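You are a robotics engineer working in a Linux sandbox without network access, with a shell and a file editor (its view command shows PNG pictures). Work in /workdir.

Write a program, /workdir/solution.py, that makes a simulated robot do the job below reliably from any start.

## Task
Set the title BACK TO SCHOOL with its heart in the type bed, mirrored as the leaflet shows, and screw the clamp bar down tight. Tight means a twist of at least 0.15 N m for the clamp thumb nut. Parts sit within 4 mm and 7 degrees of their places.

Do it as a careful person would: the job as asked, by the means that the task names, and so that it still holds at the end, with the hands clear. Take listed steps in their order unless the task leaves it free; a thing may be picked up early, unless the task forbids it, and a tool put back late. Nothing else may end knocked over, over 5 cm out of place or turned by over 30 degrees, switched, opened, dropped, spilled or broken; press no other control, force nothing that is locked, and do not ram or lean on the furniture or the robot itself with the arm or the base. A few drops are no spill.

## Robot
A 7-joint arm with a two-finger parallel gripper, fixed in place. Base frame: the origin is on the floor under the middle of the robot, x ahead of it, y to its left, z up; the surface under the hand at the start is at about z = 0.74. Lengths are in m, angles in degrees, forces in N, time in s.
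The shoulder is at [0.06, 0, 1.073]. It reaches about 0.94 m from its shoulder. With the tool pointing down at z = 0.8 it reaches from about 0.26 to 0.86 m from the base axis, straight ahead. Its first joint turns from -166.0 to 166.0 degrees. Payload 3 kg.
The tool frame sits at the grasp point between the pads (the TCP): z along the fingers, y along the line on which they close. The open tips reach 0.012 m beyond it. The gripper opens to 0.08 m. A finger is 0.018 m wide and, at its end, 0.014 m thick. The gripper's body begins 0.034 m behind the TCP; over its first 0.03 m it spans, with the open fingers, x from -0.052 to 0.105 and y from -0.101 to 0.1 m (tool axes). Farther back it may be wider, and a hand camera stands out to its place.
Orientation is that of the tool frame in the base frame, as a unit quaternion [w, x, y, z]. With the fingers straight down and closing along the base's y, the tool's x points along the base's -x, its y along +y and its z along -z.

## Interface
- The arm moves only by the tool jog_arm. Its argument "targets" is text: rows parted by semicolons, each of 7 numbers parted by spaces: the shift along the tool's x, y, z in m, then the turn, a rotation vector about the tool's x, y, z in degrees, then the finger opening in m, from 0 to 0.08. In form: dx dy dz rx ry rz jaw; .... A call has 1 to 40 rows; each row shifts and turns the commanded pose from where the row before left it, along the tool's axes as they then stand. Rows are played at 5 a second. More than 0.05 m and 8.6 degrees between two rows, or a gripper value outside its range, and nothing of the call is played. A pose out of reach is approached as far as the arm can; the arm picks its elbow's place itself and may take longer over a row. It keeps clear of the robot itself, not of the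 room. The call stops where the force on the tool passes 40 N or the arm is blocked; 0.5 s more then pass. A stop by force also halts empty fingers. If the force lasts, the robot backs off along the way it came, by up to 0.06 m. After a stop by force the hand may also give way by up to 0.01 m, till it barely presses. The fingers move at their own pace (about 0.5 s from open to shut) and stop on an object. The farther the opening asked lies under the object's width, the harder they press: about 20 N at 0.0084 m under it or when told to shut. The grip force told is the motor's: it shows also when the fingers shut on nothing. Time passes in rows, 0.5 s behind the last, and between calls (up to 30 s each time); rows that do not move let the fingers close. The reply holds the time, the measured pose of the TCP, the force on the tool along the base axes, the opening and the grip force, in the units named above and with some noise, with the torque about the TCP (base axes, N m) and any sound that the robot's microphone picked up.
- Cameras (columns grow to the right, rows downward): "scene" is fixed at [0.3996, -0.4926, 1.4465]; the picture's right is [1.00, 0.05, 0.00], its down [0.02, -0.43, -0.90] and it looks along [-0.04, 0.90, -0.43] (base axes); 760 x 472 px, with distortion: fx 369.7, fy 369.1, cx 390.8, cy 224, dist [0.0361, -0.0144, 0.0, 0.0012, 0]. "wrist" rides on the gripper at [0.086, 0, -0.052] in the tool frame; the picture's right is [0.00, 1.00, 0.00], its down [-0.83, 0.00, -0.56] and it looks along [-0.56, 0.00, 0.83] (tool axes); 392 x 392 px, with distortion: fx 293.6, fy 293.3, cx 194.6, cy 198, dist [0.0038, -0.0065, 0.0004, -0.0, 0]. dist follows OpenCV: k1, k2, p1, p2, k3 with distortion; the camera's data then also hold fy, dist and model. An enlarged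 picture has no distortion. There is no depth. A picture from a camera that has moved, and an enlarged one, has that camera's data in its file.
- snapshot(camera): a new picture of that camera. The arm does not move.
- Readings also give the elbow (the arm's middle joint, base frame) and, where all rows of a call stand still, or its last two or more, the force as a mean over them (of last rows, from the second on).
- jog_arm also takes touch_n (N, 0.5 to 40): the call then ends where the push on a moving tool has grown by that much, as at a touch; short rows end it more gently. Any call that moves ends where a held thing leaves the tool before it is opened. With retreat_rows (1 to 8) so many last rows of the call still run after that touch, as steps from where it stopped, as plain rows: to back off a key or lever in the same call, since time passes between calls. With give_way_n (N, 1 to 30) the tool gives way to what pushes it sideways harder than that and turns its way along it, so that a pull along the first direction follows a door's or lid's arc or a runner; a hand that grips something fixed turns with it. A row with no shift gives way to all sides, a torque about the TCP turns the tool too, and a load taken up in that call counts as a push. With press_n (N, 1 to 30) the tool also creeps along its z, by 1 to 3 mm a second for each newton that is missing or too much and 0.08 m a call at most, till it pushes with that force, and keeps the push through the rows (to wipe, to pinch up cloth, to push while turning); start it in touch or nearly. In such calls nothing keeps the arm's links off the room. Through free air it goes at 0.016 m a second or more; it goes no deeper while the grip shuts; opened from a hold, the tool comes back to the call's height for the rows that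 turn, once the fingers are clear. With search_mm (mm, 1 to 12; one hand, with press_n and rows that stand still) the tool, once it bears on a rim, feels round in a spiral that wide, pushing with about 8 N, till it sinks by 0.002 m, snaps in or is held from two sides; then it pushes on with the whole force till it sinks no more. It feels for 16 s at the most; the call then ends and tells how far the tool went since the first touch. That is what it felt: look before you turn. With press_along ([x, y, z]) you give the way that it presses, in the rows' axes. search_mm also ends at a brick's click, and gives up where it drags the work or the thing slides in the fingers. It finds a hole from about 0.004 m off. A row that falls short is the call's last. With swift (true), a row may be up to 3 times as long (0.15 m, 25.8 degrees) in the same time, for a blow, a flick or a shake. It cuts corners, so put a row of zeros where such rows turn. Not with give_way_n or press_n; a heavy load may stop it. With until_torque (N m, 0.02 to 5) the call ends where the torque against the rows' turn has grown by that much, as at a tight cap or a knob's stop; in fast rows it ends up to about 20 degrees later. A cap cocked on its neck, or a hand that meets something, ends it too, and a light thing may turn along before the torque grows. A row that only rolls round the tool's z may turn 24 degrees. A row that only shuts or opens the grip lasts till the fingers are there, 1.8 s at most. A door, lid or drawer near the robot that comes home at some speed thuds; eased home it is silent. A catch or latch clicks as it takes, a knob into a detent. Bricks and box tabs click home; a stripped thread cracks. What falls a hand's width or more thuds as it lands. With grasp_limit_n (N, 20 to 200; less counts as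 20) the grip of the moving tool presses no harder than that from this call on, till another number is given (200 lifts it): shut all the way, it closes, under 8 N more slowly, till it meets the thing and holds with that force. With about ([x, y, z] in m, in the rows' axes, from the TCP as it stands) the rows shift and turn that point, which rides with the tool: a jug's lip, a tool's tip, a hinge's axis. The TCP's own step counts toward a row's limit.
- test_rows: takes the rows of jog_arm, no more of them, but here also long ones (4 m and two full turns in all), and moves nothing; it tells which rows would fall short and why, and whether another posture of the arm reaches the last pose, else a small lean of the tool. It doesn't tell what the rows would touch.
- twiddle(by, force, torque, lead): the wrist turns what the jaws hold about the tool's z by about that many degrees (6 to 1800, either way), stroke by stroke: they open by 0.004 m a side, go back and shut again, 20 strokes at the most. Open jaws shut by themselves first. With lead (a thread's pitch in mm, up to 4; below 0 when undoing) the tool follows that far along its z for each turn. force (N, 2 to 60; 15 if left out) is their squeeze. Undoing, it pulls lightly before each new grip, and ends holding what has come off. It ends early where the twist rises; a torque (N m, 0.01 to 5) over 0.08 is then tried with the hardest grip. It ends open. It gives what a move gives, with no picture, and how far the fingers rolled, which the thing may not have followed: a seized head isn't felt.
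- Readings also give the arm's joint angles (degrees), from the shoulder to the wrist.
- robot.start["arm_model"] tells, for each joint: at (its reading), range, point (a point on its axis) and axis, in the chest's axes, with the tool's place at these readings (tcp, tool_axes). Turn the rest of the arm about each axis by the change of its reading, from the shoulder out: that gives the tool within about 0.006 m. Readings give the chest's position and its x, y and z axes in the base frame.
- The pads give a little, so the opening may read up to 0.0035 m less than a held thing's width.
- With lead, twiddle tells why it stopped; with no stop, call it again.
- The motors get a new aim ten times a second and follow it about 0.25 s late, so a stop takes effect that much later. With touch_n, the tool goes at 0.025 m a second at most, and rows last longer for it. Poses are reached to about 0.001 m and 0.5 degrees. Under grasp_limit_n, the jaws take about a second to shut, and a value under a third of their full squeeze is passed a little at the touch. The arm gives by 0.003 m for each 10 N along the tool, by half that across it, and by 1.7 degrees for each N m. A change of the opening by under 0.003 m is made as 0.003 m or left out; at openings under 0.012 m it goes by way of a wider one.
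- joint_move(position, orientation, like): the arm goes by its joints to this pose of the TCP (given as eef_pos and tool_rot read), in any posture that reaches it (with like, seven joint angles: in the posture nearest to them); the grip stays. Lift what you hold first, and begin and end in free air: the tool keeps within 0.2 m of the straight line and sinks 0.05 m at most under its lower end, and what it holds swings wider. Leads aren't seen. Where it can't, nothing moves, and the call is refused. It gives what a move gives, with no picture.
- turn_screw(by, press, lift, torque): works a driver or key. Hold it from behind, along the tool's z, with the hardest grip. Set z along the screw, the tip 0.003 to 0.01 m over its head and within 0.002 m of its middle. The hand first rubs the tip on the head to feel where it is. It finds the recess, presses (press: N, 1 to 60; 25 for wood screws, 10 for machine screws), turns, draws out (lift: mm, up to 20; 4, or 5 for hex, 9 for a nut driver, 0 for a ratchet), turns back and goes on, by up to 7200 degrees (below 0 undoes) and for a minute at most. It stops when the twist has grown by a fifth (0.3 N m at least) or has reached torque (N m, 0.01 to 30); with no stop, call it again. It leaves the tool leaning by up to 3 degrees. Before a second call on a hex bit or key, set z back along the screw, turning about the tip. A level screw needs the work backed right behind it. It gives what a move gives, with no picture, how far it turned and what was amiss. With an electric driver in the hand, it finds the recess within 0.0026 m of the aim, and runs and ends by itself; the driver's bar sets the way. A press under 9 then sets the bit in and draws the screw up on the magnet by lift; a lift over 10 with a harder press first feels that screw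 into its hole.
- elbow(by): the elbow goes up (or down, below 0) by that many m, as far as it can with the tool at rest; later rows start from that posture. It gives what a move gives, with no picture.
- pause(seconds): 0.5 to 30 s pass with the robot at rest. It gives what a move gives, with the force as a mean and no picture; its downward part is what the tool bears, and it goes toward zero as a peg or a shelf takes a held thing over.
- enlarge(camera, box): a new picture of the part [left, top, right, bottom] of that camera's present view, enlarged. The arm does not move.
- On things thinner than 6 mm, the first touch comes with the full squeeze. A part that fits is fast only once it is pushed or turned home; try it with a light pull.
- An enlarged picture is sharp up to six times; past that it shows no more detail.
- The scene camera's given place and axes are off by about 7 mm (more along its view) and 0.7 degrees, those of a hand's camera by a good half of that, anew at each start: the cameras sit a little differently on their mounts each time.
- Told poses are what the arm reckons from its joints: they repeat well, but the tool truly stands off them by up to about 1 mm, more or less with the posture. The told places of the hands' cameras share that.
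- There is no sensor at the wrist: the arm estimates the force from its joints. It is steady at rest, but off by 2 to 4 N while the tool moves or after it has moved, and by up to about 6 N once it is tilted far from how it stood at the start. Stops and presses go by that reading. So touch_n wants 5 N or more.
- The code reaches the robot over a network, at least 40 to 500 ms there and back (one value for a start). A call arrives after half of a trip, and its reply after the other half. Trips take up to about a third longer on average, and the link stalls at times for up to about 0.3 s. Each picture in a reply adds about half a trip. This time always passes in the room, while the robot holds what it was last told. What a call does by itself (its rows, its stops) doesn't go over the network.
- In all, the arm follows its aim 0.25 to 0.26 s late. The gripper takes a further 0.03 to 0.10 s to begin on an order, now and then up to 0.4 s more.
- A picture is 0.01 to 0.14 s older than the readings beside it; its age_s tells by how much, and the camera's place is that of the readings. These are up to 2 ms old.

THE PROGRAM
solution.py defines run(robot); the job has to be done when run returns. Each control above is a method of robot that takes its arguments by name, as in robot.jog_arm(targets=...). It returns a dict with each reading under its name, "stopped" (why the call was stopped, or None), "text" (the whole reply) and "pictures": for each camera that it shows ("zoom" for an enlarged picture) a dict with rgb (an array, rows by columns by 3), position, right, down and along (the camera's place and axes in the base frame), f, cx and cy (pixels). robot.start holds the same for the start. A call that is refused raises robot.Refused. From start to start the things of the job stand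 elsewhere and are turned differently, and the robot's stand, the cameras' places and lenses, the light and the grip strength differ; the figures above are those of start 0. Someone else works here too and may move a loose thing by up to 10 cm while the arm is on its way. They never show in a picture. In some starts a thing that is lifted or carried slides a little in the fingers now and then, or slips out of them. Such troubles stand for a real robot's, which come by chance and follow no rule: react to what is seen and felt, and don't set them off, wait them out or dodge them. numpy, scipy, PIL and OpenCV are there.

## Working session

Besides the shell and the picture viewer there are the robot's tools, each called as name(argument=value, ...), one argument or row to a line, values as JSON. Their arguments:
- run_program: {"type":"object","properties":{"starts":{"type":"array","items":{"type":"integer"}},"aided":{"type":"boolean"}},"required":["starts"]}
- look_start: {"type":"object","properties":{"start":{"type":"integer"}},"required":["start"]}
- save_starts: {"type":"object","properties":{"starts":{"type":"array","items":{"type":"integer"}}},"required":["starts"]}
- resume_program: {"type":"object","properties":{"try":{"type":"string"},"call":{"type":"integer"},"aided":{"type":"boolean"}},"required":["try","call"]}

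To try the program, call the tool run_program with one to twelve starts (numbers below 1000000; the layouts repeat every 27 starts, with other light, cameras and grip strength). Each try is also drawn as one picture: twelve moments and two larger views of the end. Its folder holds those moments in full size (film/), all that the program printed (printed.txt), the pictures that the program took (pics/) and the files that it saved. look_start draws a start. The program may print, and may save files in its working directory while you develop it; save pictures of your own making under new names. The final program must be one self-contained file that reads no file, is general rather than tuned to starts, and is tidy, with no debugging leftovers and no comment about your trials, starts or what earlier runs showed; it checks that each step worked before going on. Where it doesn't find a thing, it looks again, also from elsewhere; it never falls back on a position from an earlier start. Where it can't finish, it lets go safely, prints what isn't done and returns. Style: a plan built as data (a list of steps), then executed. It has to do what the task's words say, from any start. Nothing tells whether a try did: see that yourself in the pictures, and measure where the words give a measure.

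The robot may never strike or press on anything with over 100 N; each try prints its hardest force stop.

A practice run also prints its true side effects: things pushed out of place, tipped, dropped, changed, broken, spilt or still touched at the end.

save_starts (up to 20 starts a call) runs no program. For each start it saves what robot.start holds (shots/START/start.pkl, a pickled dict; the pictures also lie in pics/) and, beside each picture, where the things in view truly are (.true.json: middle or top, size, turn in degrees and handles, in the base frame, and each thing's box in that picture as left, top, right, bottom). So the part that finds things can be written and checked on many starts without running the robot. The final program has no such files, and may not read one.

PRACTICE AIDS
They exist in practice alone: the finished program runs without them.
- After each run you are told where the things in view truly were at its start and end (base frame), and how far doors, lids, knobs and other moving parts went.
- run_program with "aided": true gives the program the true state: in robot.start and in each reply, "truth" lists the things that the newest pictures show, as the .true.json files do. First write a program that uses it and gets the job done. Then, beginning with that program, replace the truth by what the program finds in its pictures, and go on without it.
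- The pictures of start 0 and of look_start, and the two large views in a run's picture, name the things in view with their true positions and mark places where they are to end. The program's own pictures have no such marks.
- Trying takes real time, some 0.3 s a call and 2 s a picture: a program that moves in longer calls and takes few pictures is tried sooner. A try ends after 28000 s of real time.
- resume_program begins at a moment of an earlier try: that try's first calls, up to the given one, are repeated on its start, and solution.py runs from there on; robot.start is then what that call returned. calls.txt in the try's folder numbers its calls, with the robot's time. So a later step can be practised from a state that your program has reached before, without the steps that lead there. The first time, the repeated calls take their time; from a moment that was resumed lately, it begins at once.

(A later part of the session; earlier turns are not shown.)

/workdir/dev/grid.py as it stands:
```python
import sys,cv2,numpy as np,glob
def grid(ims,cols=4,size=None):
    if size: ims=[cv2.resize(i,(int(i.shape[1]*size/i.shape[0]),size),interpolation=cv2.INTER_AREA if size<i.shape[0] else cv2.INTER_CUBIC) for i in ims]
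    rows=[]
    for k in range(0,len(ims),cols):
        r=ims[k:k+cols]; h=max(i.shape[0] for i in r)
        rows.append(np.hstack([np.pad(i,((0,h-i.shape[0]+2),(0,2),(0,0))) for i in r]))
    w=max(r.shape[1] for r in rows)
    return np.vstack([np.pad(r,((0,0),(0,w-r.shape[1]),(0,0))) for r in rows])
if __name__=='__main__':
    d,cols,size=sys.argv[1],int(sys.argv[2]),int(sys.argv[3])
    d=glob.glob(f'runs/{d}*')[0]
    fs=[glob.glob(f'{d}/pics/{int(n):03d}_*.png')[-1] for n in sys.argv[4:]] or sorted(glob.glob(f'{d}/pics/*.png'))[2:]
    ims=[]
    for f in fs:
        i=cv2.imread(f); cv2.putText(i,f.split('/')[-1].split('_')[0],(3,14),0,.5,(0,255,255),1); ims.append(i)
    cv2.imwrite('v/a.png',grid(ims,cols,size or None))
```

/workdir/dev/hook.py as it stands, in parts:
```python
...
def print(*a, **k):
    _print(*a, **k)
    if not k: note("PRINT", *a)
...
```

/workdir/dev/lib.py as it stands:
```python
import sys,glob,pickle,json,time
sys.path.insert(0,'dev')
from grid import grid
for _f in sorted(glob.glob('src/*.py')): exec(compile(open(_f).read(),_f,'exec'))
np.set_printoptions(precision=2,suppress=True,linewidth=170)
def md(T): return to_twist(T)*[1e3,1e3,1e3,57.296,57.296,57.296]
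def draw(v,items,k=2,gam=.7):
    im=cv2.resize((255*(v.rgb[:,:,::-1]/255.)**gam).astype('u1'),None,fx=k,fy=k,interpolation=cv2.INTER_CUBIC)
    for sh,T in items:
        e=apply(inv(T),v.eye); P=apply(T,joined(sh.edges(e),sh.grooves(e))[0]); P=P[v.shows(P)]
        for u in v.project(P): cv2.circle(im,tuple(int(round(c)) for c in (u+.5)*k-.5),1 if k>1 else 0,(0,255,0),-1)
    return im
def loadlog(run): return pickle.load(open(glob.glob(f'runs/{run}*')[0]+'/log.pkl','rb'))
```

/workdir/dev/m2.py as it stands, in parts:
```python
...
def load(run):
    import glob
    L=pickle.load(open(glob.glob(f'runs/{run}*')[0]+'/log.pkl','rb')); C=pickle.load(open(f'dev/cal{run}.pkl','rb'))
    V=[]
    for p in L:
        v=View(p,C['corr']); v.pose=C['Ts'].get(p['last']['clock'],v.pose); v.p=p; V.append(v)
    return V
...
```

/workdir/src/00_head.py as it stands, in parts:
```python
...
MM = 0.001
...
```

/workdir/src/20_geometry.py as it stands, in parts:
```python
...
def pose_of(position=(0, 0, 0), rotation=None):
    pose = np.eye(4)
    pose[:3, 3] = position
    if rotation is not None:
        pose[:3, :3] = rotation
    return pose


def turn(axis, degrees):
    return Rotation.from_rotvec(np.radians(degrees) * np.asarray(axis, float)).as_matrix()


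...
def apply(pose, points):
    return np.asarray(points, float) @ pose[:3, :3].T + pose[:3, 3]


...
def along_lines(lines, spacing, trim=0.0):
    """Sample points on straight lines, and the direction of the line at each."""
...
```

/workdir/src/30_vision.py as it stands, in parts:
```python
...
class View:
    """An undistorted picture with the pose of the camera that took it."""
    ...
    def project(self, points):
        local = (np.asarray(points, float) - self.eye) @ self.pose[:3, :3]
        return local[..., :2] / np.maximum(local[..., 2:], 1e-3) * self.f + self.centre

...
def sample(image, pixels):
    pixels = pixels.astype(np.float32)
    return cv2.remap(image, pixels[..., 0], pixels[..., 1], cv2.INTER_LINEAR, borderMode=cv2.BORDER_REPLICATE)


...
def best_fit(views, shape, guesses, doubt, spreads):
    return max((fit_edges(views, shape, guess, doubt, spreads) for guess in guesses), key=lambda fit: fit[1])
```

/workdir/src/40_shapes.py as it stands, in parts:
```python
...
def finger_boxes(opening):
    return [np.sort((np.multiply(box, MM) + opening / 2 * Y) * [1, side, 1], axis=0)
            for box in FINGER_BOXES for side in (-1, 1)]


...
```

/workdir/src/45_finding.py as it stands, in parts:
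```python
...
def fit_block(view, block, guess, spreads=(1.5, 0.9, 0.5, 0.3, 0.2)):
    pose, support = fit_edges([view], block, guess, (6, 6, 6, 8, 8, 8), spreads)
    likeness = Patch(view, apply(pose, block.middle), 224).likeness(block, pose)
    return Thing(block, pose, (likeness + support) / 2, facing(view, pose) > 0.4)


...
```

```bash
        for margin, (spot, swivel) in itertools.product((0.035, 0.02), options):
            part = thing.shape.resting(pointing_down(yaw + swivel) @ lean @ grip[:3, :3].T, spot)
            if box_gaps(thing.shape.at(part), others).min() < margin:
                continue
            corners = apply(part, thing.shape.corners)
            level = all(abs(self.floor(corner + 0.02 * unit(corner - spot))[2] - spot[2]) < 3 * MM for corner in corners)
            if level and within_reach(part @ grip) and self.room(part @ grip, opening, [thing]) > 0:
                yield part @ grip


E
cat > src/60_looking.py <<'E'
# --------------------------------------------------------------------------------------
# Looking for things
# --------------------------------------------------------------------------------------


class Looker:
    """Takes the hand camera around the bench and keeps track of what it finds."""

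    def __init__(self, robot):
        self.robot, self.arm = robot, Arm(robot)
        self.bench = None
        self.held, self.grip = None, None  # what the fingers hold, and the tool's pose in its frame
        self.surveys = 0

    def way_to(self, goal, *beyond):
        """The lowest route to a pose that is clear and within reach, with the poses beyond it; or None."""
        others = self.bench.fixtures() + self.bench.boxes([self.held])

        def clear(tool):
            load = self.held.shape.at(tool @ inv(self.grip)) if self.held else []
            fingers = [(tool, *box) for box in finger_boxes(self.arm.opening)]
            return box_gaps(fingers + HAND.at(tool) + load, others).min() > 0.012

        for height in TABLE + np.array([0.08, 0.13, 0.2, 0.3]):
            route = self.arm.route(goal, height)
            if all(clear(between(a, b, share)) for a, b in zip(route, route[1:-1]) for share in (0.25, 0.5, 0.75, 1)):
                return route if self.arm.reaches(route + list(beyond)) else None
        return None

    def go(self, *goals, **options):
        stopped = self.arm.move(*goals, **{"step": 0.025 if self.held else 0.04, "rest": 2, **options})
        if stopped:
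            raise Setback(f"the arm was stopped ({stopped})")

    def travel(self, *choices):
        """Goes to the first of these poses that there is a way to."""
        for goal in filter(within_reach, choices):
            route = self.way_to(goal)
            if route:
                return self.go(*route)
        raise Setback("the hand finds no clear way")

    def face(self, target, distance, yaw, slant):
        self.travel(*(viewpoint(target, distance, yaw + swivel, slant + more)
                      for swivel in (0, wrap(bearing(target) - yaw)) for more in (0, 8, 16, 24)))

    def calibrate(self):
        """Finds how the hand camera sits on its mount from where it sees the fingertips."""
        self.arm.set_jaw(0.05)
        opening = self.arm.opening
        views = [self.arm.look(apply(self.arm.pose, [0, side * (opening / 2 + 0.008), -0.002]), 0.023)
                 for side in (-1, 1)]
        for view in views:
            view.pose, view.screens = CAMERA_MOUNT, []
        guesses = [pose_of(np.multiply(shift, MM)) for shift in itertools.product(range(-9, 10, 4), repeat=3)]
        pose, support = best_fit(views, Fingers(opening), guesses, (4, 4, 4, 0.4, 0.4, 0.4), (2, 1.2, 0.7, 0.4, 0.2, 0.1))
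        note("calib", md(pose), support)  # DEV
        if support < 0.65:
            self.go(shifted(self.arm.aim, [0.03, 0, 0.03]))
            raise Setback("the fingertips do not stand out in the hand camera's picture")
        self.arm.correction = inv(pose @ CAMERA_MOUNT) @ CAMERA_MOUNT

    def locate_mat(self):
        height, width = self.robot.start["pictures"]["scene"]["rgb"].shape[:2]
        mat = find_mat(View(self.robot.enlarge(camera="scene", box=[0, 0, width, height])["pictures"]["zoom"]))
        if mat is None:
            self.go(shifted(self.arm.aim, 0.08 * Z))
            raise Setback("the cutting mat is not in sight")
        self.bench = Bench(mat)
        views = []
        for x in sorted((-0.22, 0.22), key=lambda x: norm(apply(mat, x * X) - self.arm.pose[:3, 3])):
            self.face(apply(mat, [x, -0.08, 0]), 0.42, heading(mat[:3, 1]), 12)
            views.append(self.arm.look())
        mat, support = fit_edges(views, MAT, mat, (20, 20, 0.01, 0.001, 0.001, 3), (20, 12, 6, 3, 1.5))
        note("mat", md(inv(self.bench.mat) @ mat), support)  # DEV
        if support < 0.5:
            raise Setback("the hand camera does not find the mat's edges")
        self.bench.mat = mat
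        self.arm.cast += np.median(np.concatenate([view.warmth[view.teal] for view in views])) + 0.04

    def survey(self):
        """Looks over the whole work area, each time from somewhat different places."""
        bench = self.bench
        bench.things = [thing for thing in bench.things if thing.placed or thing in (self.held, bench.bed)]
        aside = 0.04 * np.sin(2.0 * self.surveys)
        self.surveys += 1
        side = np.sign(apply(inv(bench.mat), self.arm.pose[:3, 3])[0])
        views = []
        for x, y in ((1, -0.27), (0, -0.27), (-1, -0.27), (-1, 0.02), (0, 0.02), (1, 0.02)):
            target = apply(bench.mat, [0.3 * side * x + aside, y + aside / 2, 0])
            self.face(target, 0.38, heading(bench.mat[:3, 1]) + 500 * aside, 10 + 10 * (y > 0))
            views.append(self.glance())
        for shape in (BED, BAR):
            self.find_steel(shape, views)

    def find_steel(self, shape, views):
        """Looks for the bed or the bar anywhere in these views."""
        bench = self.bench
        known = [thing for thing in bench.things if thing.shape is shape]
        if any(thing.placed or thing is self.held for thing in known):
            return
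        skip = bench.fixtures() + (BED.at(bench.bed.pose, 3 * MM) if shape is BAR and bench.bed else [])
        fits = [fit_steel(views, shape, guess, (4, 2.5, 1.5, 1, 1), (-4, 0, 4), (np.eye(4), HALF_TURN))
                for guess in steel_places(views, shape, bench.mat, skip)]
        best = max(fits, key=lambda fit: fit.match, default=None)
        note("steel", shape.name, [round(f.match, 2) for f in fits], best)  # DEV
        if best and best.match > 0.45:
            if shape is BED and known:
                bench.move_bed(best.pose)
            else:
                bench.things = [thing for thing in bench.things if thing not in known] + [best]

    def look(self, points=None, margin=0.0):
        view = self.arm.look(points, margin)
        return view.behind(self.held.shape.at(view.tool @ inv(self.grip), 2 * MM)) if self.held else view

    def glance(self):
        """Takes in the whole view: forgets small things that have gone and names new ones."""
        bench, view = self.bench, self.look()
        warm = view.red | view.wood | view.brass
        for thing in list(bench.things):
            if thing.placed or thing is self.held or thing.shape in (BED, BAR, CHIP):
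                continue
            plain = view.shows(thing.corners).all() and view.behind(bench.boxes([thing])).shows(thing.middle)[0]
            if plain and warm[view.outline(thing.boxes)].mean() < 0.25:
                note("gone", thing)  # DEV
                bench.things.remove(thing)
        rim = [(bench.mat, ends[0] - 4 * MM, ends[1] + 4 * MM) for ends, _, _ in box_edges(*MAT.boxes[0])]
        for mask, least in ((view.red, 12), (view.brass, 80), (view.wood & ~view.outline(rim), 60)):
            for blob in blobs(mask & ~view.outline(view.screens), 4):
                fresh = ~view.outline(bench.boxes([self.held, bench.bed, *bench.loose(CHIP)], 4 * MM))
                seed = view.onto_plane(blob.mean(0), (TABLE + 0.018) * Z)
                area = len(blob) / (view.scale(seed) * MM) ** 2
                around = seed + box_corners([-0.02, -0.02, -0.008], [0.02, 0.02, 0.008])
                if (area > least and fresh[blob[:, 1], blob[:, 0]].mean() > 0.5 and bench.in_work_area(seed)
                        and view.shows(around).all() and view.behind(bench.fixtures()).shows(seed)[0]
                        and view.scale(seed) > 500 and unit(view.eye - seed)[2] > 0.5):
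                    near = np.argwhere(warm & fresh)[:, ::-1]
                    near = near[norm(near - blob.mean(0), axis=1) < 0.022 * view.scale(seed)]
                    ground = bench.floor(view.onto_plane(near.mean(0), bench.floor(seed) + 0.01 * Z))
                    small = mask is not view.red and mask is not view.brass and area < 300
                    self.add(Thing(CHIP, pose_of(ground)) if small else self.identify(ground))
        return view

    def identify(self, ground):
        view = self.look(ground + 0.012 * Z, 0.034)
        over = view.outline(LUMP.at(pose_of(ground)))
        if view.brass[over].sum() > 80 * (view.scale(ground) * MM) ** 2 > 2 * view.red[over].sum():
            thing = recognise_nut(view, ground)
        else:
            thing = recognise_block(view, ground, BLOCKS.values())
        note("identify", thing)  # DEV
        return thing if thing.match > FAIR_MATCH else Thing(LUMP, pose_of(ground), 0.0, legible=False)

    def add(self, new):
        """Enters a thing in place of what was thought to stand there."""
        same = [thing for thing in self.bench.things if thing.shape not in (BED, BAR) and thing is not self.held
                and norm((thing.middle - new.middle)[:2]) < 0.014]
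        if not any(thing.placed for thing in same) and not (same and new.shape is CHIP):
            self.bench.things = [thing for thing in self.bench.things if thing not in same] + [new]

    def examine(self, thing):
        """Measures a thing from close by; tells whether it is still there."""
        wide = self.glance()
        if thing not in self.bench.things:
            return False
        if thing.shape is BAR:
            seen = fit_steel([wide], BAR, thing.pose, (3, 2, 1, 0.5, 0.3), (-4, 0, 4))
        else:
            view, ground = self.look(thing.middle, 0.03), self.bench.floor(thing.middle)
            if thing.shape is NUT:
                seen = max(fit_nut(view, thing.pose), recognise_nut(view, ground), key=lambda fit: fit.match)
            else:
                seen = polish(view, fit_block(view, thing.shape, thing.pose))
                if seen.match < GOOD_MATCH or not thing.legible:
                    seen = max(seen, recognise_block(view, ground, BLOCKS.values()), key=lambda fit: fit.match)
                seen = reread(view, seen)
        note("examine", seen, md(inv(thing.pose) @ seen.pose))  # DEV
        if seen.match < FAIR_MATCH:
            self.bench.things.remove(thing)
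            return False
        thing.shape, thing.pose, thing.legible = seen.shape, seen.pose, seen.legible
        return True

    def find(self, shape):
        """The nearest loose thing that is, or may be, of this shape; looks further afield until there is one."""
        def candidates():
            sure = [thing for thing in self.bench.loose(shape) if thing.legible]
            unread = [thing for thing in self.bench.things if isinstance(thing.shape, Block) and not thing.legible]
            return sure or (self.bench.loose(shape) or unread) * isinstance(shape, Block)

        for search in (self.look_around, self.visit_lumps, self.survey, self.visit_lumps):
            if not candidates():
                search()
        if not candidates():
            raise Setback(f"the {shape.name} is nowhere to be seen")
        return min(candidates(), key=lambda thing: norm(thing.middle - self.bench.bed.middle))

    def look_around(self):
        """Looks down, from higher up, on the place under the hand."""
        below = self.bench.floor(self.arm.pose[:3, 3])
        self.face(below, 0.33, bearing(below), 12)
        self.find_steel(BAR, [self.glance()])

    def visit_lumps(self):
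        for lump in self.bench.loose(LUMP):
            self.face(lump.middle, 0.2, bearing(lump.middle) + 50, 25)
            self.bench.things.remove(lump)
            self.glance()


E
cat > src/70_handling.py <<'E'
# --------------------------------------------------------------------------------------
# Picking things up and bringing them to the bed
# --------------------------------------------------------------------------------------


def backed_off(tool, distance):
    return tool @ pose_of(-distance * Z)


class Handler(Looker):
    """Takes hold of parts in a way that lets them go to their place."""

    def plan_grasp(self, thing, ready_grips):
        for grasp in itertools.islice(self.bench.grasps(thing, ready_grips, self.arm.pose), 12):
            route = self.way_to(backed_off(grasp.tool, 0.06), grasp.tool)
            if route:
                note("grasp", grasp.ready, md(inv(grasp.part) @ grasp.tool)[:3], grasp.tool[2, :3], grasp.opening, stretch(grasp.tool))  # DEV
                return grasp, route
        raise Setback(f"there is no room or reach to take the {thing.shape.name}")

    def fetch(self, shape, ready_grips):
        """Takes a part of this shape in one of these grips, standing it somewhere handier first if need be."""
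        for _ in range(8):
            thing = self.find(shape)
            rough, route = self.plan_grasp(thing, ready_grips * thing.legible)
            self.go(*route, jaw=JAW_LOOKING)
            if not self.examine(thing) or (thing.legible and thing.shape is not shape):
                continue
            grasp, route = self.plan_grasp(thing, ready_grips * thing.legible)
            if norm(to_twist(inv(rough.tool) @ grasp.tool)[3:]) > np.radians(12):
                self.go(*route)
            self.pick(thing, grasp)
            if grasp.ready:
                return
            self.set_down()
        raise Setback(f"the {shape.name} could not be brought into the hand")

    def pick(self, thing, grasp):
        self.go(backed_off(grasp.tool, 0.025), jaw=grasp.opening)
        self.arm.move(backed_off(grasp.tool, 3 * MM), grasp.tool, step=3 * MM, touch_n=8)
        short = to_twist(inv(self.arm.pose) @ grasp.tool)[2]
        if short > 2 * MM:
            self.go(backed_off(grasp.tool, 0.06))
            raise Setback(f"the fingers met something on the way to the {thing.shape.name}")
        self.arm.set_jaw(0)
        note("shut", self.arm.opening, grasp.pinch.width, self.arm.reading["grip_force"], md(inv(grasp.tool) @ self.arm.pose))  # DEV
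        if self.arm.opening < grasp.pinch.width - (4.5 if thing.legible else 10) * MM:
            self.arm.set_jaw(grasp.opening)
            self.go(backed_off(grasp.tool, 0.06))
            raise Setback(f"the fingers shut beside the {thing.shape.name}")
        part = inv(self.arm.pose) @ grasp.part
        centre, axis = apply(part, grasp.pinch.centre), part[:3, :3] @ grasp.pinch.axis
        if self.arm.opening < grasp.pinch.width + 0.5 * MM:
            part = pose_of(centre * [1, 0, 1], swing(axis, np.sign(axis[1]) * Y)) @ shifted(part, -centre)
        self.held, self.grip = thing, inv(part)
        self.go(shifted(backed_off(self.arm.aim, 0.01), 0.025 * Z), step=0.01)

    def release(self, gap):
        """Opens the fingers by so much on each side and draws them back."""
        thing, self.held = self.held, None
        thing.pose = self.arm.pose @ inv(self.grip)
        self.arm.set_jaw(self.arm.opening + 2 * gap)
        self.go(backed_off(self.arm.aim, 0.02), step=5 * MM)
        self.go(backed_off(self.arm.aim, 0.035))
        return thing

    def set_down(self):
        """Stands the held thing on a free spot."""
        places = self.bench.resting_places(self.held, self.grip, self.arm.opening + 0.012, self.arm.pose)
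        for tool in itertools.islice(places, 12):
            route = self.way_to(shifted(tool, 0.015 * Z), tool)
            if route:
                note("set down", md(tool)[:3], tool[2, :3])  # DEV
                self.go(*route)
                self.arm.move(shifted(tool, -4 * MM * Z), step=1.5 * MM, touch_n=6)
                note("down", md(inv(tool) @ self.arm.pose), self.arm.reading["stopped"], self.arm.reading["ft_force"])  # DEV
                thing = self.release(6 * MM)
                if thing.pose[2, 2] > 0.7:
                    upright = swing(thing.pose[:3, 2], Z) @ thing.pose[:3, :3]
                    thing.pose = thing.shape.resting(upright, self.bench.floor(thing.middle))
                return
        raise Setback(f"there is no free spot for the {self.held.shape.name}")

    def recover(self):
        """Empties the hand after a setback and lifts it clear."""
        if self.bench is None:
            return
        if self.arm.pose[2, 3] < TABLE + 0.075:
            self.arm.move(backed_off(self.arm.aim, 0.035), step=6 * MM)
        if self.held and self.arm.opening < 6 * MM:
            self.bench.things.remove(self.held)
            self.held = None
            self.arm.set_jaw(JAW_LOOKING)
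            self.look_around()
        elif self.held:
            self.set_down()

    def ready_grips(self, place, offset, choices):
        """Of the grips (cost, yaw) at this offset, those in which the hand reaches a place in the bed."""
        grips = [(cost, pose_of(np.multiply(offset, MM), pointing_down(yaw))) for cost, yaw in choices]
        return [(cost, grip) for cost, grip in grips if abs(wrist_roll(self.bench.bed.pose @ place @ grip)) < 145]

    def measure_bed(self):
        """Fits the bed anew from where the hand is; tells whether it still stood where it was thought to."""
        bench, bed = self.bench, self.bench.bed
        view = self.look().behind(bench.boxes([bed, self.held], 1.5 * MM))
        pose, support = fit_edges([view], BED, bed.pose, (3, 3, 2, 0.05, 0.05, 1), (1.5, 0.9, 0.5, 0.3, 0.2))
        note("bed", md(inv(bed.pose) @ pose), support)  # DEV
        if support > 0.55:
            bench.move_bed(pose)
            return True
        self.study_bed()
        return False

    def study_bed(self):
        """Finds the bed again from higher up, and measures how it lies from its long side."""
        bench = self.bench
        if bench.bed is None:
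            self.survey()
        if bench.bed is None:
            raise Setback("the type bed is nowhere to be seen")
        for distance in (0.38, 0.24):
            outward = bearing(bench.bed.middle) + 20
            self.face(bench.bed.middle, distance, outward + wrap(heading(bench.bed.pose[:3, 1]) - outward, 180), 25)
            view = self.glance()
            if distance > 0.3:
                self.find_steel(BED, [view])
        view = view.behind(bench.boxes([bench.bed, self.held], 1.5 * MM))
        ways = (np.eye(4), HALF_TURN)[:1 if any(thing.placed for thing in bench.things) else 2]
        seen = fit_steel([view], BED, bench.bed.pose, (2, 1.2, 0.7, 0.4, 0.3, 0.3), (-2, 0, 2), ways)
        note("study", seen, md(inv(bench.bed.pose) @ seen.pose))  # DEV
        if seen.match < 0.55:
            self.survey()
            raise Setback("the type bed is not where it was")
        bench.move_bed(seen.pose)

    def measure_grip(self):
        """Sees how the held part really sits between the fingers."""
        shape = self.held.shape
        part = self.arm.pose @ inv(self.grip)
        view = self.arm.look(None if shape is BAR else apply(part, shape.middle), 0.026)
        guesses = [view.tool @ pose_of([x, 0, z], turn(Y, pitch)) @ inv(self.grip)
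                   for x, z, pitch in ((0, 0, 0), (0, 4 * MM, 0), (3 * MM, 0, 0), (-3 * MM, 0, 0), (0, 0, 8), (0, 0, -8))]
        pose, support = best_fit([view], shape, guesses, (4, 1, 4, 1, 6, 1), (1.5, 0.9, 0.5, 0.3, 0.2, 0.12))
        note("in hand", md(self.grip @ inv(view.tool) @ pose), support, self.arm.opening)  # DEV
        if support < 0.55:
            raise Setback(f"the {shape.name} has shifted in the fingers")
        self.grip = inv(pose) @ view.tool

    def tool_for(self, place, rise=0.0):
        """The tool pose that puts the held part so many mm over a place in the bed."""
        return self.bench.bed.pose @ shifted(place, rise * MM * Z) @ self.grip

    def held_in_bed(self, tool=None):
        return inv(self.bench.bed.pose) @ (self.arm.pose if tool is None else tool) @ inv(self.grip)

    def bring(self, place, rise):
        """Carries the held part to over its place, and measures both from there."""
        for _ in range(3):
            self.travel(self.tool_for(place, rise))
            if self.measure_bed():
                return self.measure_grip()
        raise Setback("the bed cannot be made out from above it")

    def line_up(self, place, rise, points, tolerance):
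        """Stops so many mm over a place, these points of the part (mm) being within a tolerance (x, y) of theirs."""
        def miss(tool):
            off = apply(inv(place) @ self.held_in_bed(tool), np.multiply(points, MM)) / MM - points
            return np.abs(off[:, :2] / tolerance).max()

        self.go(self.tool_for(place, rise), step=5 * MM, touch_n=8)
        if not self.arm.settle(self.tool_for(place, rise), miss):
            raise Setback("the arm does not come to rest in line")


E
cat > src/80_job.py <<'E'
# --------------------------------------------------------------------------------------
# The steps of the job
# --------------------------------------------------------------------------------------

ROWS = {"long": ("B", "A", "C", "K", "heart", "T", "O"), "short": ("S", "C", "H", "O", "O", "L")}


class Typesetter(Handler):
    def __init__(self, robot):
        super().__init__(robot)
        self.set = {}  # (pocket, place in its row): the block that stands there

    def slot(self, pocket, index):
        """A block's pose in the bed. Mirrored, a row runs from the pocket's right end to the left."""
        middle, half = np.multiply(POCKETS[pocket], MM)
        widths = [BLOCKS[name].width for name in ROWS[pocket]]
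        right = half
        if index:
            neighbour = self.set[pocket, index - 1]
            right = (inv(self.bench.bed.pose) @ neighbour.pose)[0, 3] - widths[index - 1] / 2
        x = (right - half) / 2 if index == len(widths) - 1 else right - widths[index] / 2
        return pose_of([x, middle, POCKET_FLOOR * MM])

    def set_block(self, pocket, index):
        block, last = BLOCKS[ROWS[pocket][index]], index == len(ROWS[pocket]) - 1
        half = block.width / 2 / MM
        place = self.slot(pocket, index)
        entry = place if last else shifted(place, -2.5 * MM * X)
        self.fetch(block, self.ready_grips(place, (half - 10.8, 0, 20), ((0, 0), (0.6, 180))))
        self.bring(entry, 30)
        if self.bench.room(self.tool_for(place, 0.5), 2 * BODY_HALF * MM + 3 * MM, [self.held]) < 0:
            raise Setback(f"held like this, the {block.name} leaves the fingers no room in the bed")
        for aside in (0, 0.45, -0.45, 0.9, -0.9):
            target = shifted(entry, aside * MM * Y)
            self.line_up(target, 7.5, [(-half, 0, 0), (half, 0, 0)], (0.6 if last else 1.2, 0.22))
            self.arm.move(self.tool_for(target, 0.7), step=1.2 * MM, touch_n=6, free=False)
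            note("insert", md(inv(target) @ self.held_in_bed()), self.arm.reading["stopped"], self.arm.reading["ft_force"])  # DEV
            if not self.arm.reading["stopped"] and self.held_in_bed()[2, 3] < (POCKET_FLOOR + 2) * MM:
                break
        else:
            raise Setback(f"the {block.name} does not go into its pocket")
        if not last:
            self.arm.move(self.tool_for(shifted(place, [0.3 * MM, aside * MM, 0]), 0.7), step=MM, free=False)
            note("slide", md(inv(place) @ self.held_in_bed()), self.arm.reading["ft_force"])  # DEV
        thing = self.release(2.2 * MM)
        view = self.look(thing.middle, 0.03).behind(self.bench.boxes([thing, self.bench.bed]) + BED.at(self.bench.bed.pose, -MM))
        seen = fit_block(view, block, self.bench.bed.pose @ place)
        note("placed", md(inv(self.bench.bed.pose @ place) @ seen.pose), seen.match)  # DEV
        thing.pose, thing.placed = seen.pose, True
        self.set[pocket, index] = thing


E
cat > src/90_plan.py <<'E'
@dataclass
class Step:
    title: str
    action: object
    arguments: tuple = ()


PLAN = [
    Step("calibrate the hand camera", Typesetter.calibrate),
    Step("find the cutting mat", Typesetter.locate_mat),
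    Step("find the parts", Typesetter.survey),
    Step("measure the type bed", Typesetter.study_bed),
    *(Step(f"set {name} in the {pocket} pocket", Typesetter.set_block, (pocket, index))
      for pocket, names in ROWS.items() for index, name in enumerate(names)),
]
TRIES = 6


def attempt(job, title, action, *arguments):
    try:
        action(job, *arguments)
        return True
    except (Setback, job.robot.Refused) as trouble:
        print(f"{title}: {trouble}")
        return False


def run(robot):
    robot = dev_robot(robot)  # DEV
    job = Typesetter(robot)
    for number, step in enumerate(PLAN):
        if dev_step(job, number, step): continue  # DEV
        for _ in range(TRIES):
            if attempt(job, step.title, step.action, *step.arguments):
                break
            attempt(job, "empty the hand", Typesetter.recover)
        else:
            print("Not done:", "; ".join(step.title for step in PLAN[number:]))
            return
    dev_step(job, len(PLAN), None)  # DEV
    print("The title is set and clamped.")
E
sed -i 's/^JAW_OPEN = 0.08/JAW_OPEN, JAW_LOOKING = 0.08, 0.07/' src/00_head.py
cat > dev/hook.py <<'E'


# ---- development hooks
import pickle, time, os
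np.set_printoptions(precision=2, suppress=True, linewidth=200)
_D = {"n": 0, "log": open("notes.txt", "w"), "rec": open("rec.pkl", "wb"), "t0": time.time(), "clock": 0}
def md(T): return to_twist(T) * [1e3, 1e3, 1e3, 57.296, 57.296, 57.296]
def _f(a):
    if isinstance(a, Thing): return "%s@%s yaw %.1f tilt %.1f m %.2f%s" % (a.shape.name, (a.middle * 1000).round(1), heading(a.pose[:3, 0]), angle_between(a.pose[:3, 2], Z), a.match, "" if a.legible else " unread")
    if isinstance(a, (float, np.floating)): return "%.4g" % a
    return str(a)
def note(*a): print("#%d" % _D["n"], *map(_f, a), file=_D["log"], flush=True)
_print = print
def print(*a, **k):
    _print(*a, **k)
    if not k: note("PRINT", *a)
class _R:
    def __init__(s, r): s._r = r; s.start = r.start; s.Refused = r.Refused
    def __getattr__(s, k):
        def call(**kw):
            _D["n"] += 1
            r = getattr(s._r, k)(**kw)
            _D["clock"] = r.get("clock", _D["clock"])
            pickle.dump((_D["n"], k, kw, {a: b for a, b in r.items() if a not in ("pictures",)}), _D["rec"]); _D["rec"].flush()
            if r.get("stopped") and k != "test_rows": note("stopped:", str(r["stopped"])[:150])
            if "would fall short" in r: note("short:", str(r["would fall short"])[:110])
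            return r
        return call
def dev_robot(r): return _R(r)
def _pack(job):
    names = {id(s): k for k, s in dict(BLOCKS, bed=BED, bar=BAR, nut=NUT, chip=CHIP, lump=LUMP).items()}
    b = job.bench
    return dict(corr=job.arm.correction, cast=job.arm.cast, bias=job.arm.bias, aim=job.arm.aim, mat=b and b.mat, things=b and [(names[id(t.shape)], t.pose, t.match, t.legible, t.placed) for t in b.things],
                set={k: b.things.index(t) for k, t in job.set.items() if t in b.things}, call=_D["n"])
def _unpack(job, s):
    shapes = dict(BLOCKS, bed=BED, bar=BAR, nut=NUT, chip=CHIP, lump=LUMP)
    job.arm.correction, job.arm.cast, job.arm.bias, job.arm.aim = s["corr"], s["cast"], s["bias"], s["aim"]
    job.bench = Bench(s["mat"]); job.bench.things = [Thing(shapes[t[0]], *t[1:]) for t in s["things"]]
    job.set = {k: job.bench.things[i] for k, i in s["set"].items()}; _D["n"] = s["call"]
_S = {}
def dev_step(job, number, step):
    if RESUME:
        if number < RESUME[0]: return True
        if number == RESUME[0]: _unpack(job, pickle.loads(RESUME[1]))
    if number in SKIP: return True
    _S[number] = _pack(job); pickle.dump(_S, open("states.pkl", "wb"))
    note("=====", number, step and step.title, "robot %ds real %ds" % (_D["clock"], time.time() - _D["t0"]))
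E
cat > build.py <<'E'
"""build.py [final] | [skip=a-b] [resume=RUN:STEP] [extra=file]"""
import sys,glob,pickle
o=dict(a.split('=') for a in sys.argv[1:] if '=' in a)
s=''.join(open(f).read() for f in sorted(glob.glob('src/*.py')))
if 'final' in sys.argv: s=''.join(l for l in s.splitlines(True) if not l.rstrip().endswith('# DEV'))
else:
    s+=open('dev/hook.py').read()
    s+='SKIP = %r\n'%[k for r in o.get('skip','').split(',') if r for k in range(int(r.split('-')[0]),int(r.split('-')[-1])+1)]
    r=None
    if 'resume' in o:
        run,k=o['resume'].split(':'); d=glob.glob(f'runs/{run}*')[0]; st=pickle.load(open(d+'/states.pkl','rb'))[int(k)]; r=(int(k),pickle.dumps(st)); print(d,'call',st['call'])
    s+='RESUME = %r\n'%(r,)
    if 'extra' in o: s+=open(o['extra']).read()
compile(s,'solution.py','exec'); open('solution.py','w').write(s); print(len(s.splitlines()),'lines')
E
python3 - <<'E'
p='/workdir/src/50_arm.py'; s=open(p).read()
s=s.replace('''        self.bias = View(robot.start["pictures"]["wrist"]).tool''','''        self.lens = robot.snapshot(camera="wrist")["pictures"]["wrist"]
        self.bias = View(self.lens).tool''')
s=s.replace('''        start = self.robot.start["pictures"]["wrist"]
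''','''        lens = self.lens
''').replace('start["rgb"]','lens["rgb"]').replace('start["f"]','lens["f"]').replace('start["c','lens["c')
open(p,'w').write(s)
E
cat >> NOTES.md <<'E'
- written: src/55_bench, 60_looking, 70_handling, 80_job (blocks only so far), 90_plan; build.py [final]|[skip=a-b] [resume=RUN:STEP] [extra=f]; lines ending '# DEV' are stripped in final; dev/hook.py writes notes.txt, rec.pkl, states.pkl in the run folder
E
python3 build.py skip=7-16
```

```text
1627 lines
```

run_program(
  starts=[2],
  aided=true,
)

```text
start 2: the program crashed; ended at 32 s after 31 calls; force stops 0; side effects: none; picture: runs/011_start2/film.png
truly, at the start (base frame, m): steel type bed middle [0.575, 0.05, 0.761], turned -90.0 degrees; letter b type block middle [0.74, -0.054, 0.758], turned 58.0 degrees; letter a type block middle [0.492, -0.155, 0.756], turned -120.0 degrees; letter c type block middle [0.719, -0.178, 0.758], turned -98.0 degrees; letter k type block middle [0.489, 0.133, 0.755], turned 113.0 degrees; heart type block middle [0.668, -0.303, 0.758], turned 163.0 degrees; letter t type block middle [0.511, -0.344, 0.755], turned -24.0 degrees; letter o type block middle [0.435, 0.386, 0.752], turned 164.0 degrees; letter s type block middle [0.652, -0.173, 0.758], turned -94.0 degrees; letter c type block middle [0.377, 0.228, 0.752], turned -48.0 degrees; letter h type block middle [0.67, -0.254, 0.758], turned -97.0 degrees; letter o type block middle [0.491, 0.179, 0.755], turned 138.0 degrees; letter o type block middle [0.624, -0.232, 0.758], turned 127.0 degrees; letter l type block middle [0.707, 0.27, 0.758], turned 117.0 degrees; black clamp bar middle [0.67, 0.05, 0.759], turned -90.0 degrees; clamp thumb nut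 middle [0.728, 0.143, 0.751], turned -115.0 degrees
truly, at the end (base frame, m): steel type bed middle [0.575, 0.05, 0.761], turned -90.0 degrees; letter b type block middle [0.74, -0.054, 0.758], turned 58.0 degrees; letter a type block middle [0.492, -0.155, 0.756], turned -120.0 degrees; letter c type block middle [0.719, -0.178, 0.758], turned -98.0 degrees; letter k type block middle [0.489, 0.133, 0.755], turned 113.0 degrees; heart type block middle [0.668, -0.303, 0.758], turned 163.0 degrees; letter t type block middle [0.511, -0.344, 0.755], turned -24.0 degrees; letter o type block middle [0.435, 0.386, 0.752], turned 164.0 degrees; letter s type block middle [0.652, -0.173, 0.758], turned -94.0 degrees; letter c type block middle [0.377, 0.228, 0.752], turned -48.0 degrees; letter h type block middle [0.67, -0.254, 0.758], turned -97.0 degrees; letter o type block middle [0.491, 0.179, 0.755], turned 138.0 degrees; letter o type block middle [0.624, -0.232, 0.758], turned 127.0 degrees; letter l type block middle [0.707, 0.27, 0.758], turned 117.0 degrees; black clamp bar middle [0.67, 0.05, 0.759], turned -90.0 degrees; clamp thumb nut middle [0.728, 0.143, 0.751], turned -115.0 degrees
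Traceback (most recent call last):
  File "solution.py", line 1571, in run
    if attempt(job, step.title, step.action, *step.arguments):
       ~~~~~~~^^^^^^^^^^^^^^^^^^^^^^^^^^^^^^^^^^^^^^^^^^^^^^^
  File "solution.py", line 1558, in attempt
    action(job, *arguments)
    ~~~~~~^^^^^^^^^^^^^^^^^
  File "solution.py", line 1191, in survey
    views.append(self.glance())
                 ~~~~~~~~~~~^^
  File "solution.py", line 1241, in glance
    self.add(Thing(CHIP, pose_of(ground)) if small else self.identify(ground))
                                                        ~~~~~~~~~~~~~^^^^^^^^
  File "solution.py", line 1248, in identify
    thing = recognise_nut(view, ground)
  File "solution.py", line 743, in recognise_nut
    fits = [fit_nut(view, NUT.resting(rotation, ground)) for rotation in rotations]
            ~~~~~~~^^^^^^^^^^^^^^^^^^^^^^^^^^^^^^^^^^^^^
  File "solution.py", line 748, in fit_nut
    pose, support = fit_edges([view], NUT, guess, (6, 6, 6, 5, 5, 0.1), (2.5, 1.5, 0.9, 0.5, 0.3, 0.2))
                    ~~~~~~~~~^^^^^^^^^^^^^^^^^^^^^^^^^^^^^^^^^^^^^^^^^^^^^^^^^^^^^^^^^^^^^^^^^^^^^^^^^^
  File "solution.py", line 363, in fit_edges
    searches = [EdgeSearch(view, shape, pose, 3 * spread, grooves) for view in views for grooves in (False, True)]
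                ~~~~~~~~~~^^^^^^^^^^^^^^^^^^^^^^^^^^^^^^^^^^^^^^^^
  File "solution.py", line 305, in __init__
    points, tangents = (shape.grooves if grooves else shape.edges)(apply(inv(pose), view.eye))
                       ~~~~~~~~~~~~~~~~~~~~~~~~~~~~~~~~~~~~~~~~~~~^^^^^^^^^^^^^^^^^^^^^^^^^^^^
  File "solution.py", line 554, in edges
    near = unit(points) @ unit(eye - points) > 0.15
           ~~~~~~~~~~~~~^~~~~~~~~~~~~~~~~~~~
ValueError: matmul: Input operand 1 has a mismatch in its core dimension 0, with gufunc signature (n?,k),(k,m?)->(n?,m?) (size 48 is different from 3)
```

```bash
cd /workdir && sed -i 's/near = unit(points) @ unit(eye - points) > 0.15/near = (unit(points) * unit(eye - points)).sum(1) > 0.15/' src/40_shapes.py && cat runs/011_start2/notes.txt; head -5 runs/011_start2/calls.txt | cut -c1-200; python3 -m pyflakes --version; python3 build.py skip=7-16
```

```text
#1 ===== 0 calibrate the hand camera robot 0s real 0s
#4 calib [-5.66 -3.5   3.76  0.26  0.09  0.44] 0.8432
#4 ===== 1 find the cutting mat robot 1s real 3s
#11 mat [-14.6  -15.36  -0.    -0.     0.    -0.31] 0.8736
#11 ===== 2 find the parts robot 11s real 9s
#15 identify O@[ 624.  -230.2  756.4] yaw -52.2 tilt 0.7 m 0.90
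#19 identify C@[376.4 229.  752.5] yaw -48.1 tilt 0.4 m 0.87
#20 identify A@[ 494.  -154.1  754.4] yaw -119.3 tilt 16.1 m 0.89
#24 identify E@[545.2 380.4 773.2] yaw -89.9 tilt 3.2 m 0.82
#25 identify O@[434.5 387.6 752.9] yaw 164.4 tilt 0.2 m 0.88
#26 identify N@[620.  381.4 756.6] yaw -90.5 tilt 1.1 m 0.80
#30 identify L@[707.  272.3 757.8] yaw 117.1 tilt 0.2 m 0.88
1 0.1 s snapshot
2 1.4 s jog_arm
3 1.6 s enlarge
4 1.8 s enlarge
5 4.0 s enlarge
1627 lines
python3.13: No module named pyflakes
```

run_program(
  starts=[2],
  aided=true,
)

```text
start 2: the program crashed; ended at 70 s after 52 calls; force stops 0; side effects: none; picture: runs/012_start2/film.png
truly, at the start (base frame, m): steel type bed middle [0.575, 0.05, 0.761], turned -90.0 degrees; letter b type block middle [0.74, -0.054, 0.758], turned 58.0 degrees; letter a type block middle [0.492, -0.155, 0.756], turned -120.0 degrees; letter c type block middle [0.719, -0.178, 0.758], turned -98.0 degrees; letter k type block middle [0.489, 0.133, 0.755], turned 113.0 degrees; heart type block middle [0.668, -0.303, 0.758], turned 163.0 degrees; letter t type block middle [0.511, -0.344, 0.755], turned -24.0 degrees; letter o type block middle [0.435, 0.386, 0.752], turned 164.0 degrees; letter s type block middle [0.652, -0.173, 0.758], turned -94.0 degrees; letter c type block middle [0.377, 0.228, 0.752], turned -48.0 degrees; letter h type block middle [0.67, -0.254, 0.758], turned -97.0 degrees; letter o type block middle [0.491, 0.179, 0.755], turned 138.0 degrees; letter o type block middle [0.624, -0.232, 0.758], turned 127.0 degrees; letter l type block middle [0.707, 0.27, 0.758], turned 117.0 degrees; black clamp bar middle [0.67, 0.05, 0.759], turned -90.0 degrees; clamp thumb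 nut middle [0.728, 0.143, 0.751], turned -115.0 degrees
truly, at the end (base frame, m): steel type bed middle [0.575, 0.05, 0.761], turned -90.0 degrees; letter b type block middle [0.74, -0.054, 0.758], turned 58.0 degrees; letter a type block middle [0.492, -0.155, 0.756], turned -120.0 degrees; letter c type block middle [0.719, -0.178, 0.758], turned -98.0 degrees; letter k type block middle [0.489, 0.133, 0.755], turned 113.0 degrees; heart type block middle [0.668, -0.303, 0.758], turned 163.0 degrees; letter t type block middle [0.511, -0.344, 0.755], turned -24.0 degrees; letter o type block middle [0.435, 0.386, 0.752], turned 164.0 degrees; letter s type block middle [0.652, -0.173, 0.758], turned -94.0 degrees; letter c type block middle [0.377, 0.228, 0.752], turned -48.0 degrees; letter h type block middle [0.67, -0.254, 0.758], turned -97.0 degrees; letter o type block middle [0.491, 0.179, 0.755], turned 138.0 degrees; letter o type block middle [0.624, -0.232, 0.758], turned 127.0 degrees; letter l type block middle [0.707, 0.27, 0.758], turned 117.0 degrees; black clamp bar middle [0.67, 0.05, 0.759], turned -90.0 degrees; clamp thumb nut middle [0.728, 0.143, 0.751], turned -115.0 degrees
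Traceback (most recent call last):
  File "solution.py", line 1571, in run
    if attempt(job, step.title, step.action, *step.arguments):
       ~~~~~~~^^^^^^^^^^^^^^^^^^^^^^^^^^^^^^^^^^^^^^^^^^^^^^^
  File "solution.py", line 1558, in attempt
    action(job, *arguments)
    ~~~~~~^^^^^^^^^^^^^^^^^
  File "solution.py", line 1514, in set_block
    self.fetch(block, self.ready_grips(place, (half - 10.8, 0, 20), ((0, 0), (0.6, 180))))
    ~~~~~~~~~~^^^^^^^^^^^^^^^^^^^^^^^^^^^^^^^^^^^^^^^^^^^^^^^^^^^^^^^^^^^^^^^^^^^^^^^^^^^^
  File "solution.py", line 1335, in fetch
    rough, route = self.plan_grasp(thing, ready_grips * thing.legible)
                                          ~~~~~~~~~~~~^~~~~~~~~~~~~~~
TypeError: can't multiply sequence by non-int of type 'numpy.bool'
```

```bash
cd /workdir && tail -n +12 runs/012_start2/notes.txt
```

```text
#30 identify L@[707.1 272.2 757.7] yaw 117.1 tilt 0.2 m 0.88
#31 identify nut@[727.4 146.8 753.3] yaw -89.9 tilt 0.6 m 0.87
#35 identify K@[488.3 134.5 755.1] yaw 112.9 tilt 13.4 m 0.90
#36 identify O@[490.2 179.3 757.9] yaw -41.5 tilt 14.9 m 0.91
#37 identify B@[740.5 -51.9 757. ] yaw 58.1 tilt 0.6 m 0.89
#38 identify nut@[751.6  93.9 745. ] yaw -89.9 tilt 4.0 m 0.87
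#42 identify T@[ 512.  -342.7  756.9] yaw -24.2 tilt 12.9 m 0.86
#43 identify S@[ 651.6 -171.7  758.5] yaw -93.6 tilt 0.1 m 0.90
#44 identify H@[ 669.7 -252.5  759. ] yaw -96.8 tilt 0.7 m 0.90
#45 identify heart@[ 667.6 -301.   759.8] yaw 163.1 tilt 0.1 m 0.90
#46 identify C@[ 718.9 -176.3  757.2] yaw -98.0 tilt 0.3 m 0.90
#46 steel bed [0.83, 0.63, 0.63] bed@[574.9  51.8 760.8] yaw -90.0 tilt 0.6 m 0.83
#46 steel bar [0.78, 0.67, 0.67] bar@[672.6  53.5 750.3] yaw 90.0 tilt 1.5 m 0.78
#46 ===== 3 measure the type bed robot 43s real 59s
#49 steel bed [0.8, 0.64, 0.61] bed@[576.1  52.1 759.5] yaw -89.7 tilt 0.4 m 0.80
#52 study bed@[576.   51.6 760.8] yaw -89.7 tilt 0.3 m 0.83 [ 0.44 -0.16  1.32  0.08  0.17  0.03]
#52 ===== 4 set B in the long pocket robot 69s real 74s
```

```bash
cd /workdir && sed -i 's/facing(view, pose) > 0.4)/bool(facing(view, pose) > 0.4))/' src/45_finding.py && cat >> dev/lib.py <<'E'
def note(*a): pass
def rdir(run): return glob.glob(f'runs/{run}*')[0]
def recs(run):
    f=open(rdir(run)+'/rec.pkl','rb'); R={}
    while True:
        try: n,k,kw,r=pickle.load(f); R[n]=(k,kw,r)
        except EOFError: return R
def states(run): return pickle.load(open(rdir(run)+'/states.pkl','rb'))
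def pic(run,n):
    d=rdir(run); p=json.load(open(f'{d}/pics/{n:03d}_zoom.json')); p['rgb']=cv2.imread(f'{d}/pics/{n:03d}_zoom.png')[:,:,::-1]
    S=states(run); s=S[max(S)]; v=View(p,s['corr'],s['cast']); R=recs(run); v.o=[r[2]['opening'] for k,r in R.items() if k<n and 'opening' in r[2]][-1]
    v.screens=[(v.tool,*b) for b in finger_boxes(v.o)]; return v
def rect(v,T,half,res=.05e-3):
    a=np.arange(-half[0],half[0]+1e-9,res);b=np.arange(half[1],-half[1]-1e-9,-res)
    A,B=np.meshgrid(a,b); return sample(v.smooth,v.project(apply(T,np.dstack([A,B,0*A]))))[:,:,::-1].astype('u1').copy()
E
cat > dev/t6.py <<'E'
exec(open('dev/lib.py').read())
ims=[]
for n,nm,c in((24,'E',[.545,.3815]),(26,'N',[.620,.3814])):
    v=pic('012',n); best=None
    class B(Block):
        def glyph_edges(s,e): return along_lines([],1)
    T,s=best_fit([v],B(nm),[pose_of([c[0]+dx,c[1],.746],turn(Z,-90)) for dx in np.arange(-2,9,2)*MM],(4,4,.1,.1,.1,.1),(1.5,.8,.4,.3)); print(md(T),s,apply(inv(T),v.eye))
    im=rect(v,T@pose_of([0,0,.023]),(.013,.014),.04e-3)
    for k in range(-12,13,2): cv2.line(im,(325+k*25,0),(325+k*25,700),(255,255,0) if k else (255,0,0),1); cv2.line(im,(0,350+k*25),(650,350+k*25),(255,255,0) if k else (255,0,0),1)
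    ims.append(im)
cv2.imwrite('v/a.png',grid(ims,2))
E
python3 dev/t6.py
```

```text
Traceback (most recent call last):
  File "/workdir/dev/t6.py", line 4, in <module>
    v=pic('012',n); best=None
  File "<string>", line 23, in pic
FileNotFoundError: [Errno 2] No such file or directory: 'runs/012_start2/pics/024_zoom.json'
```

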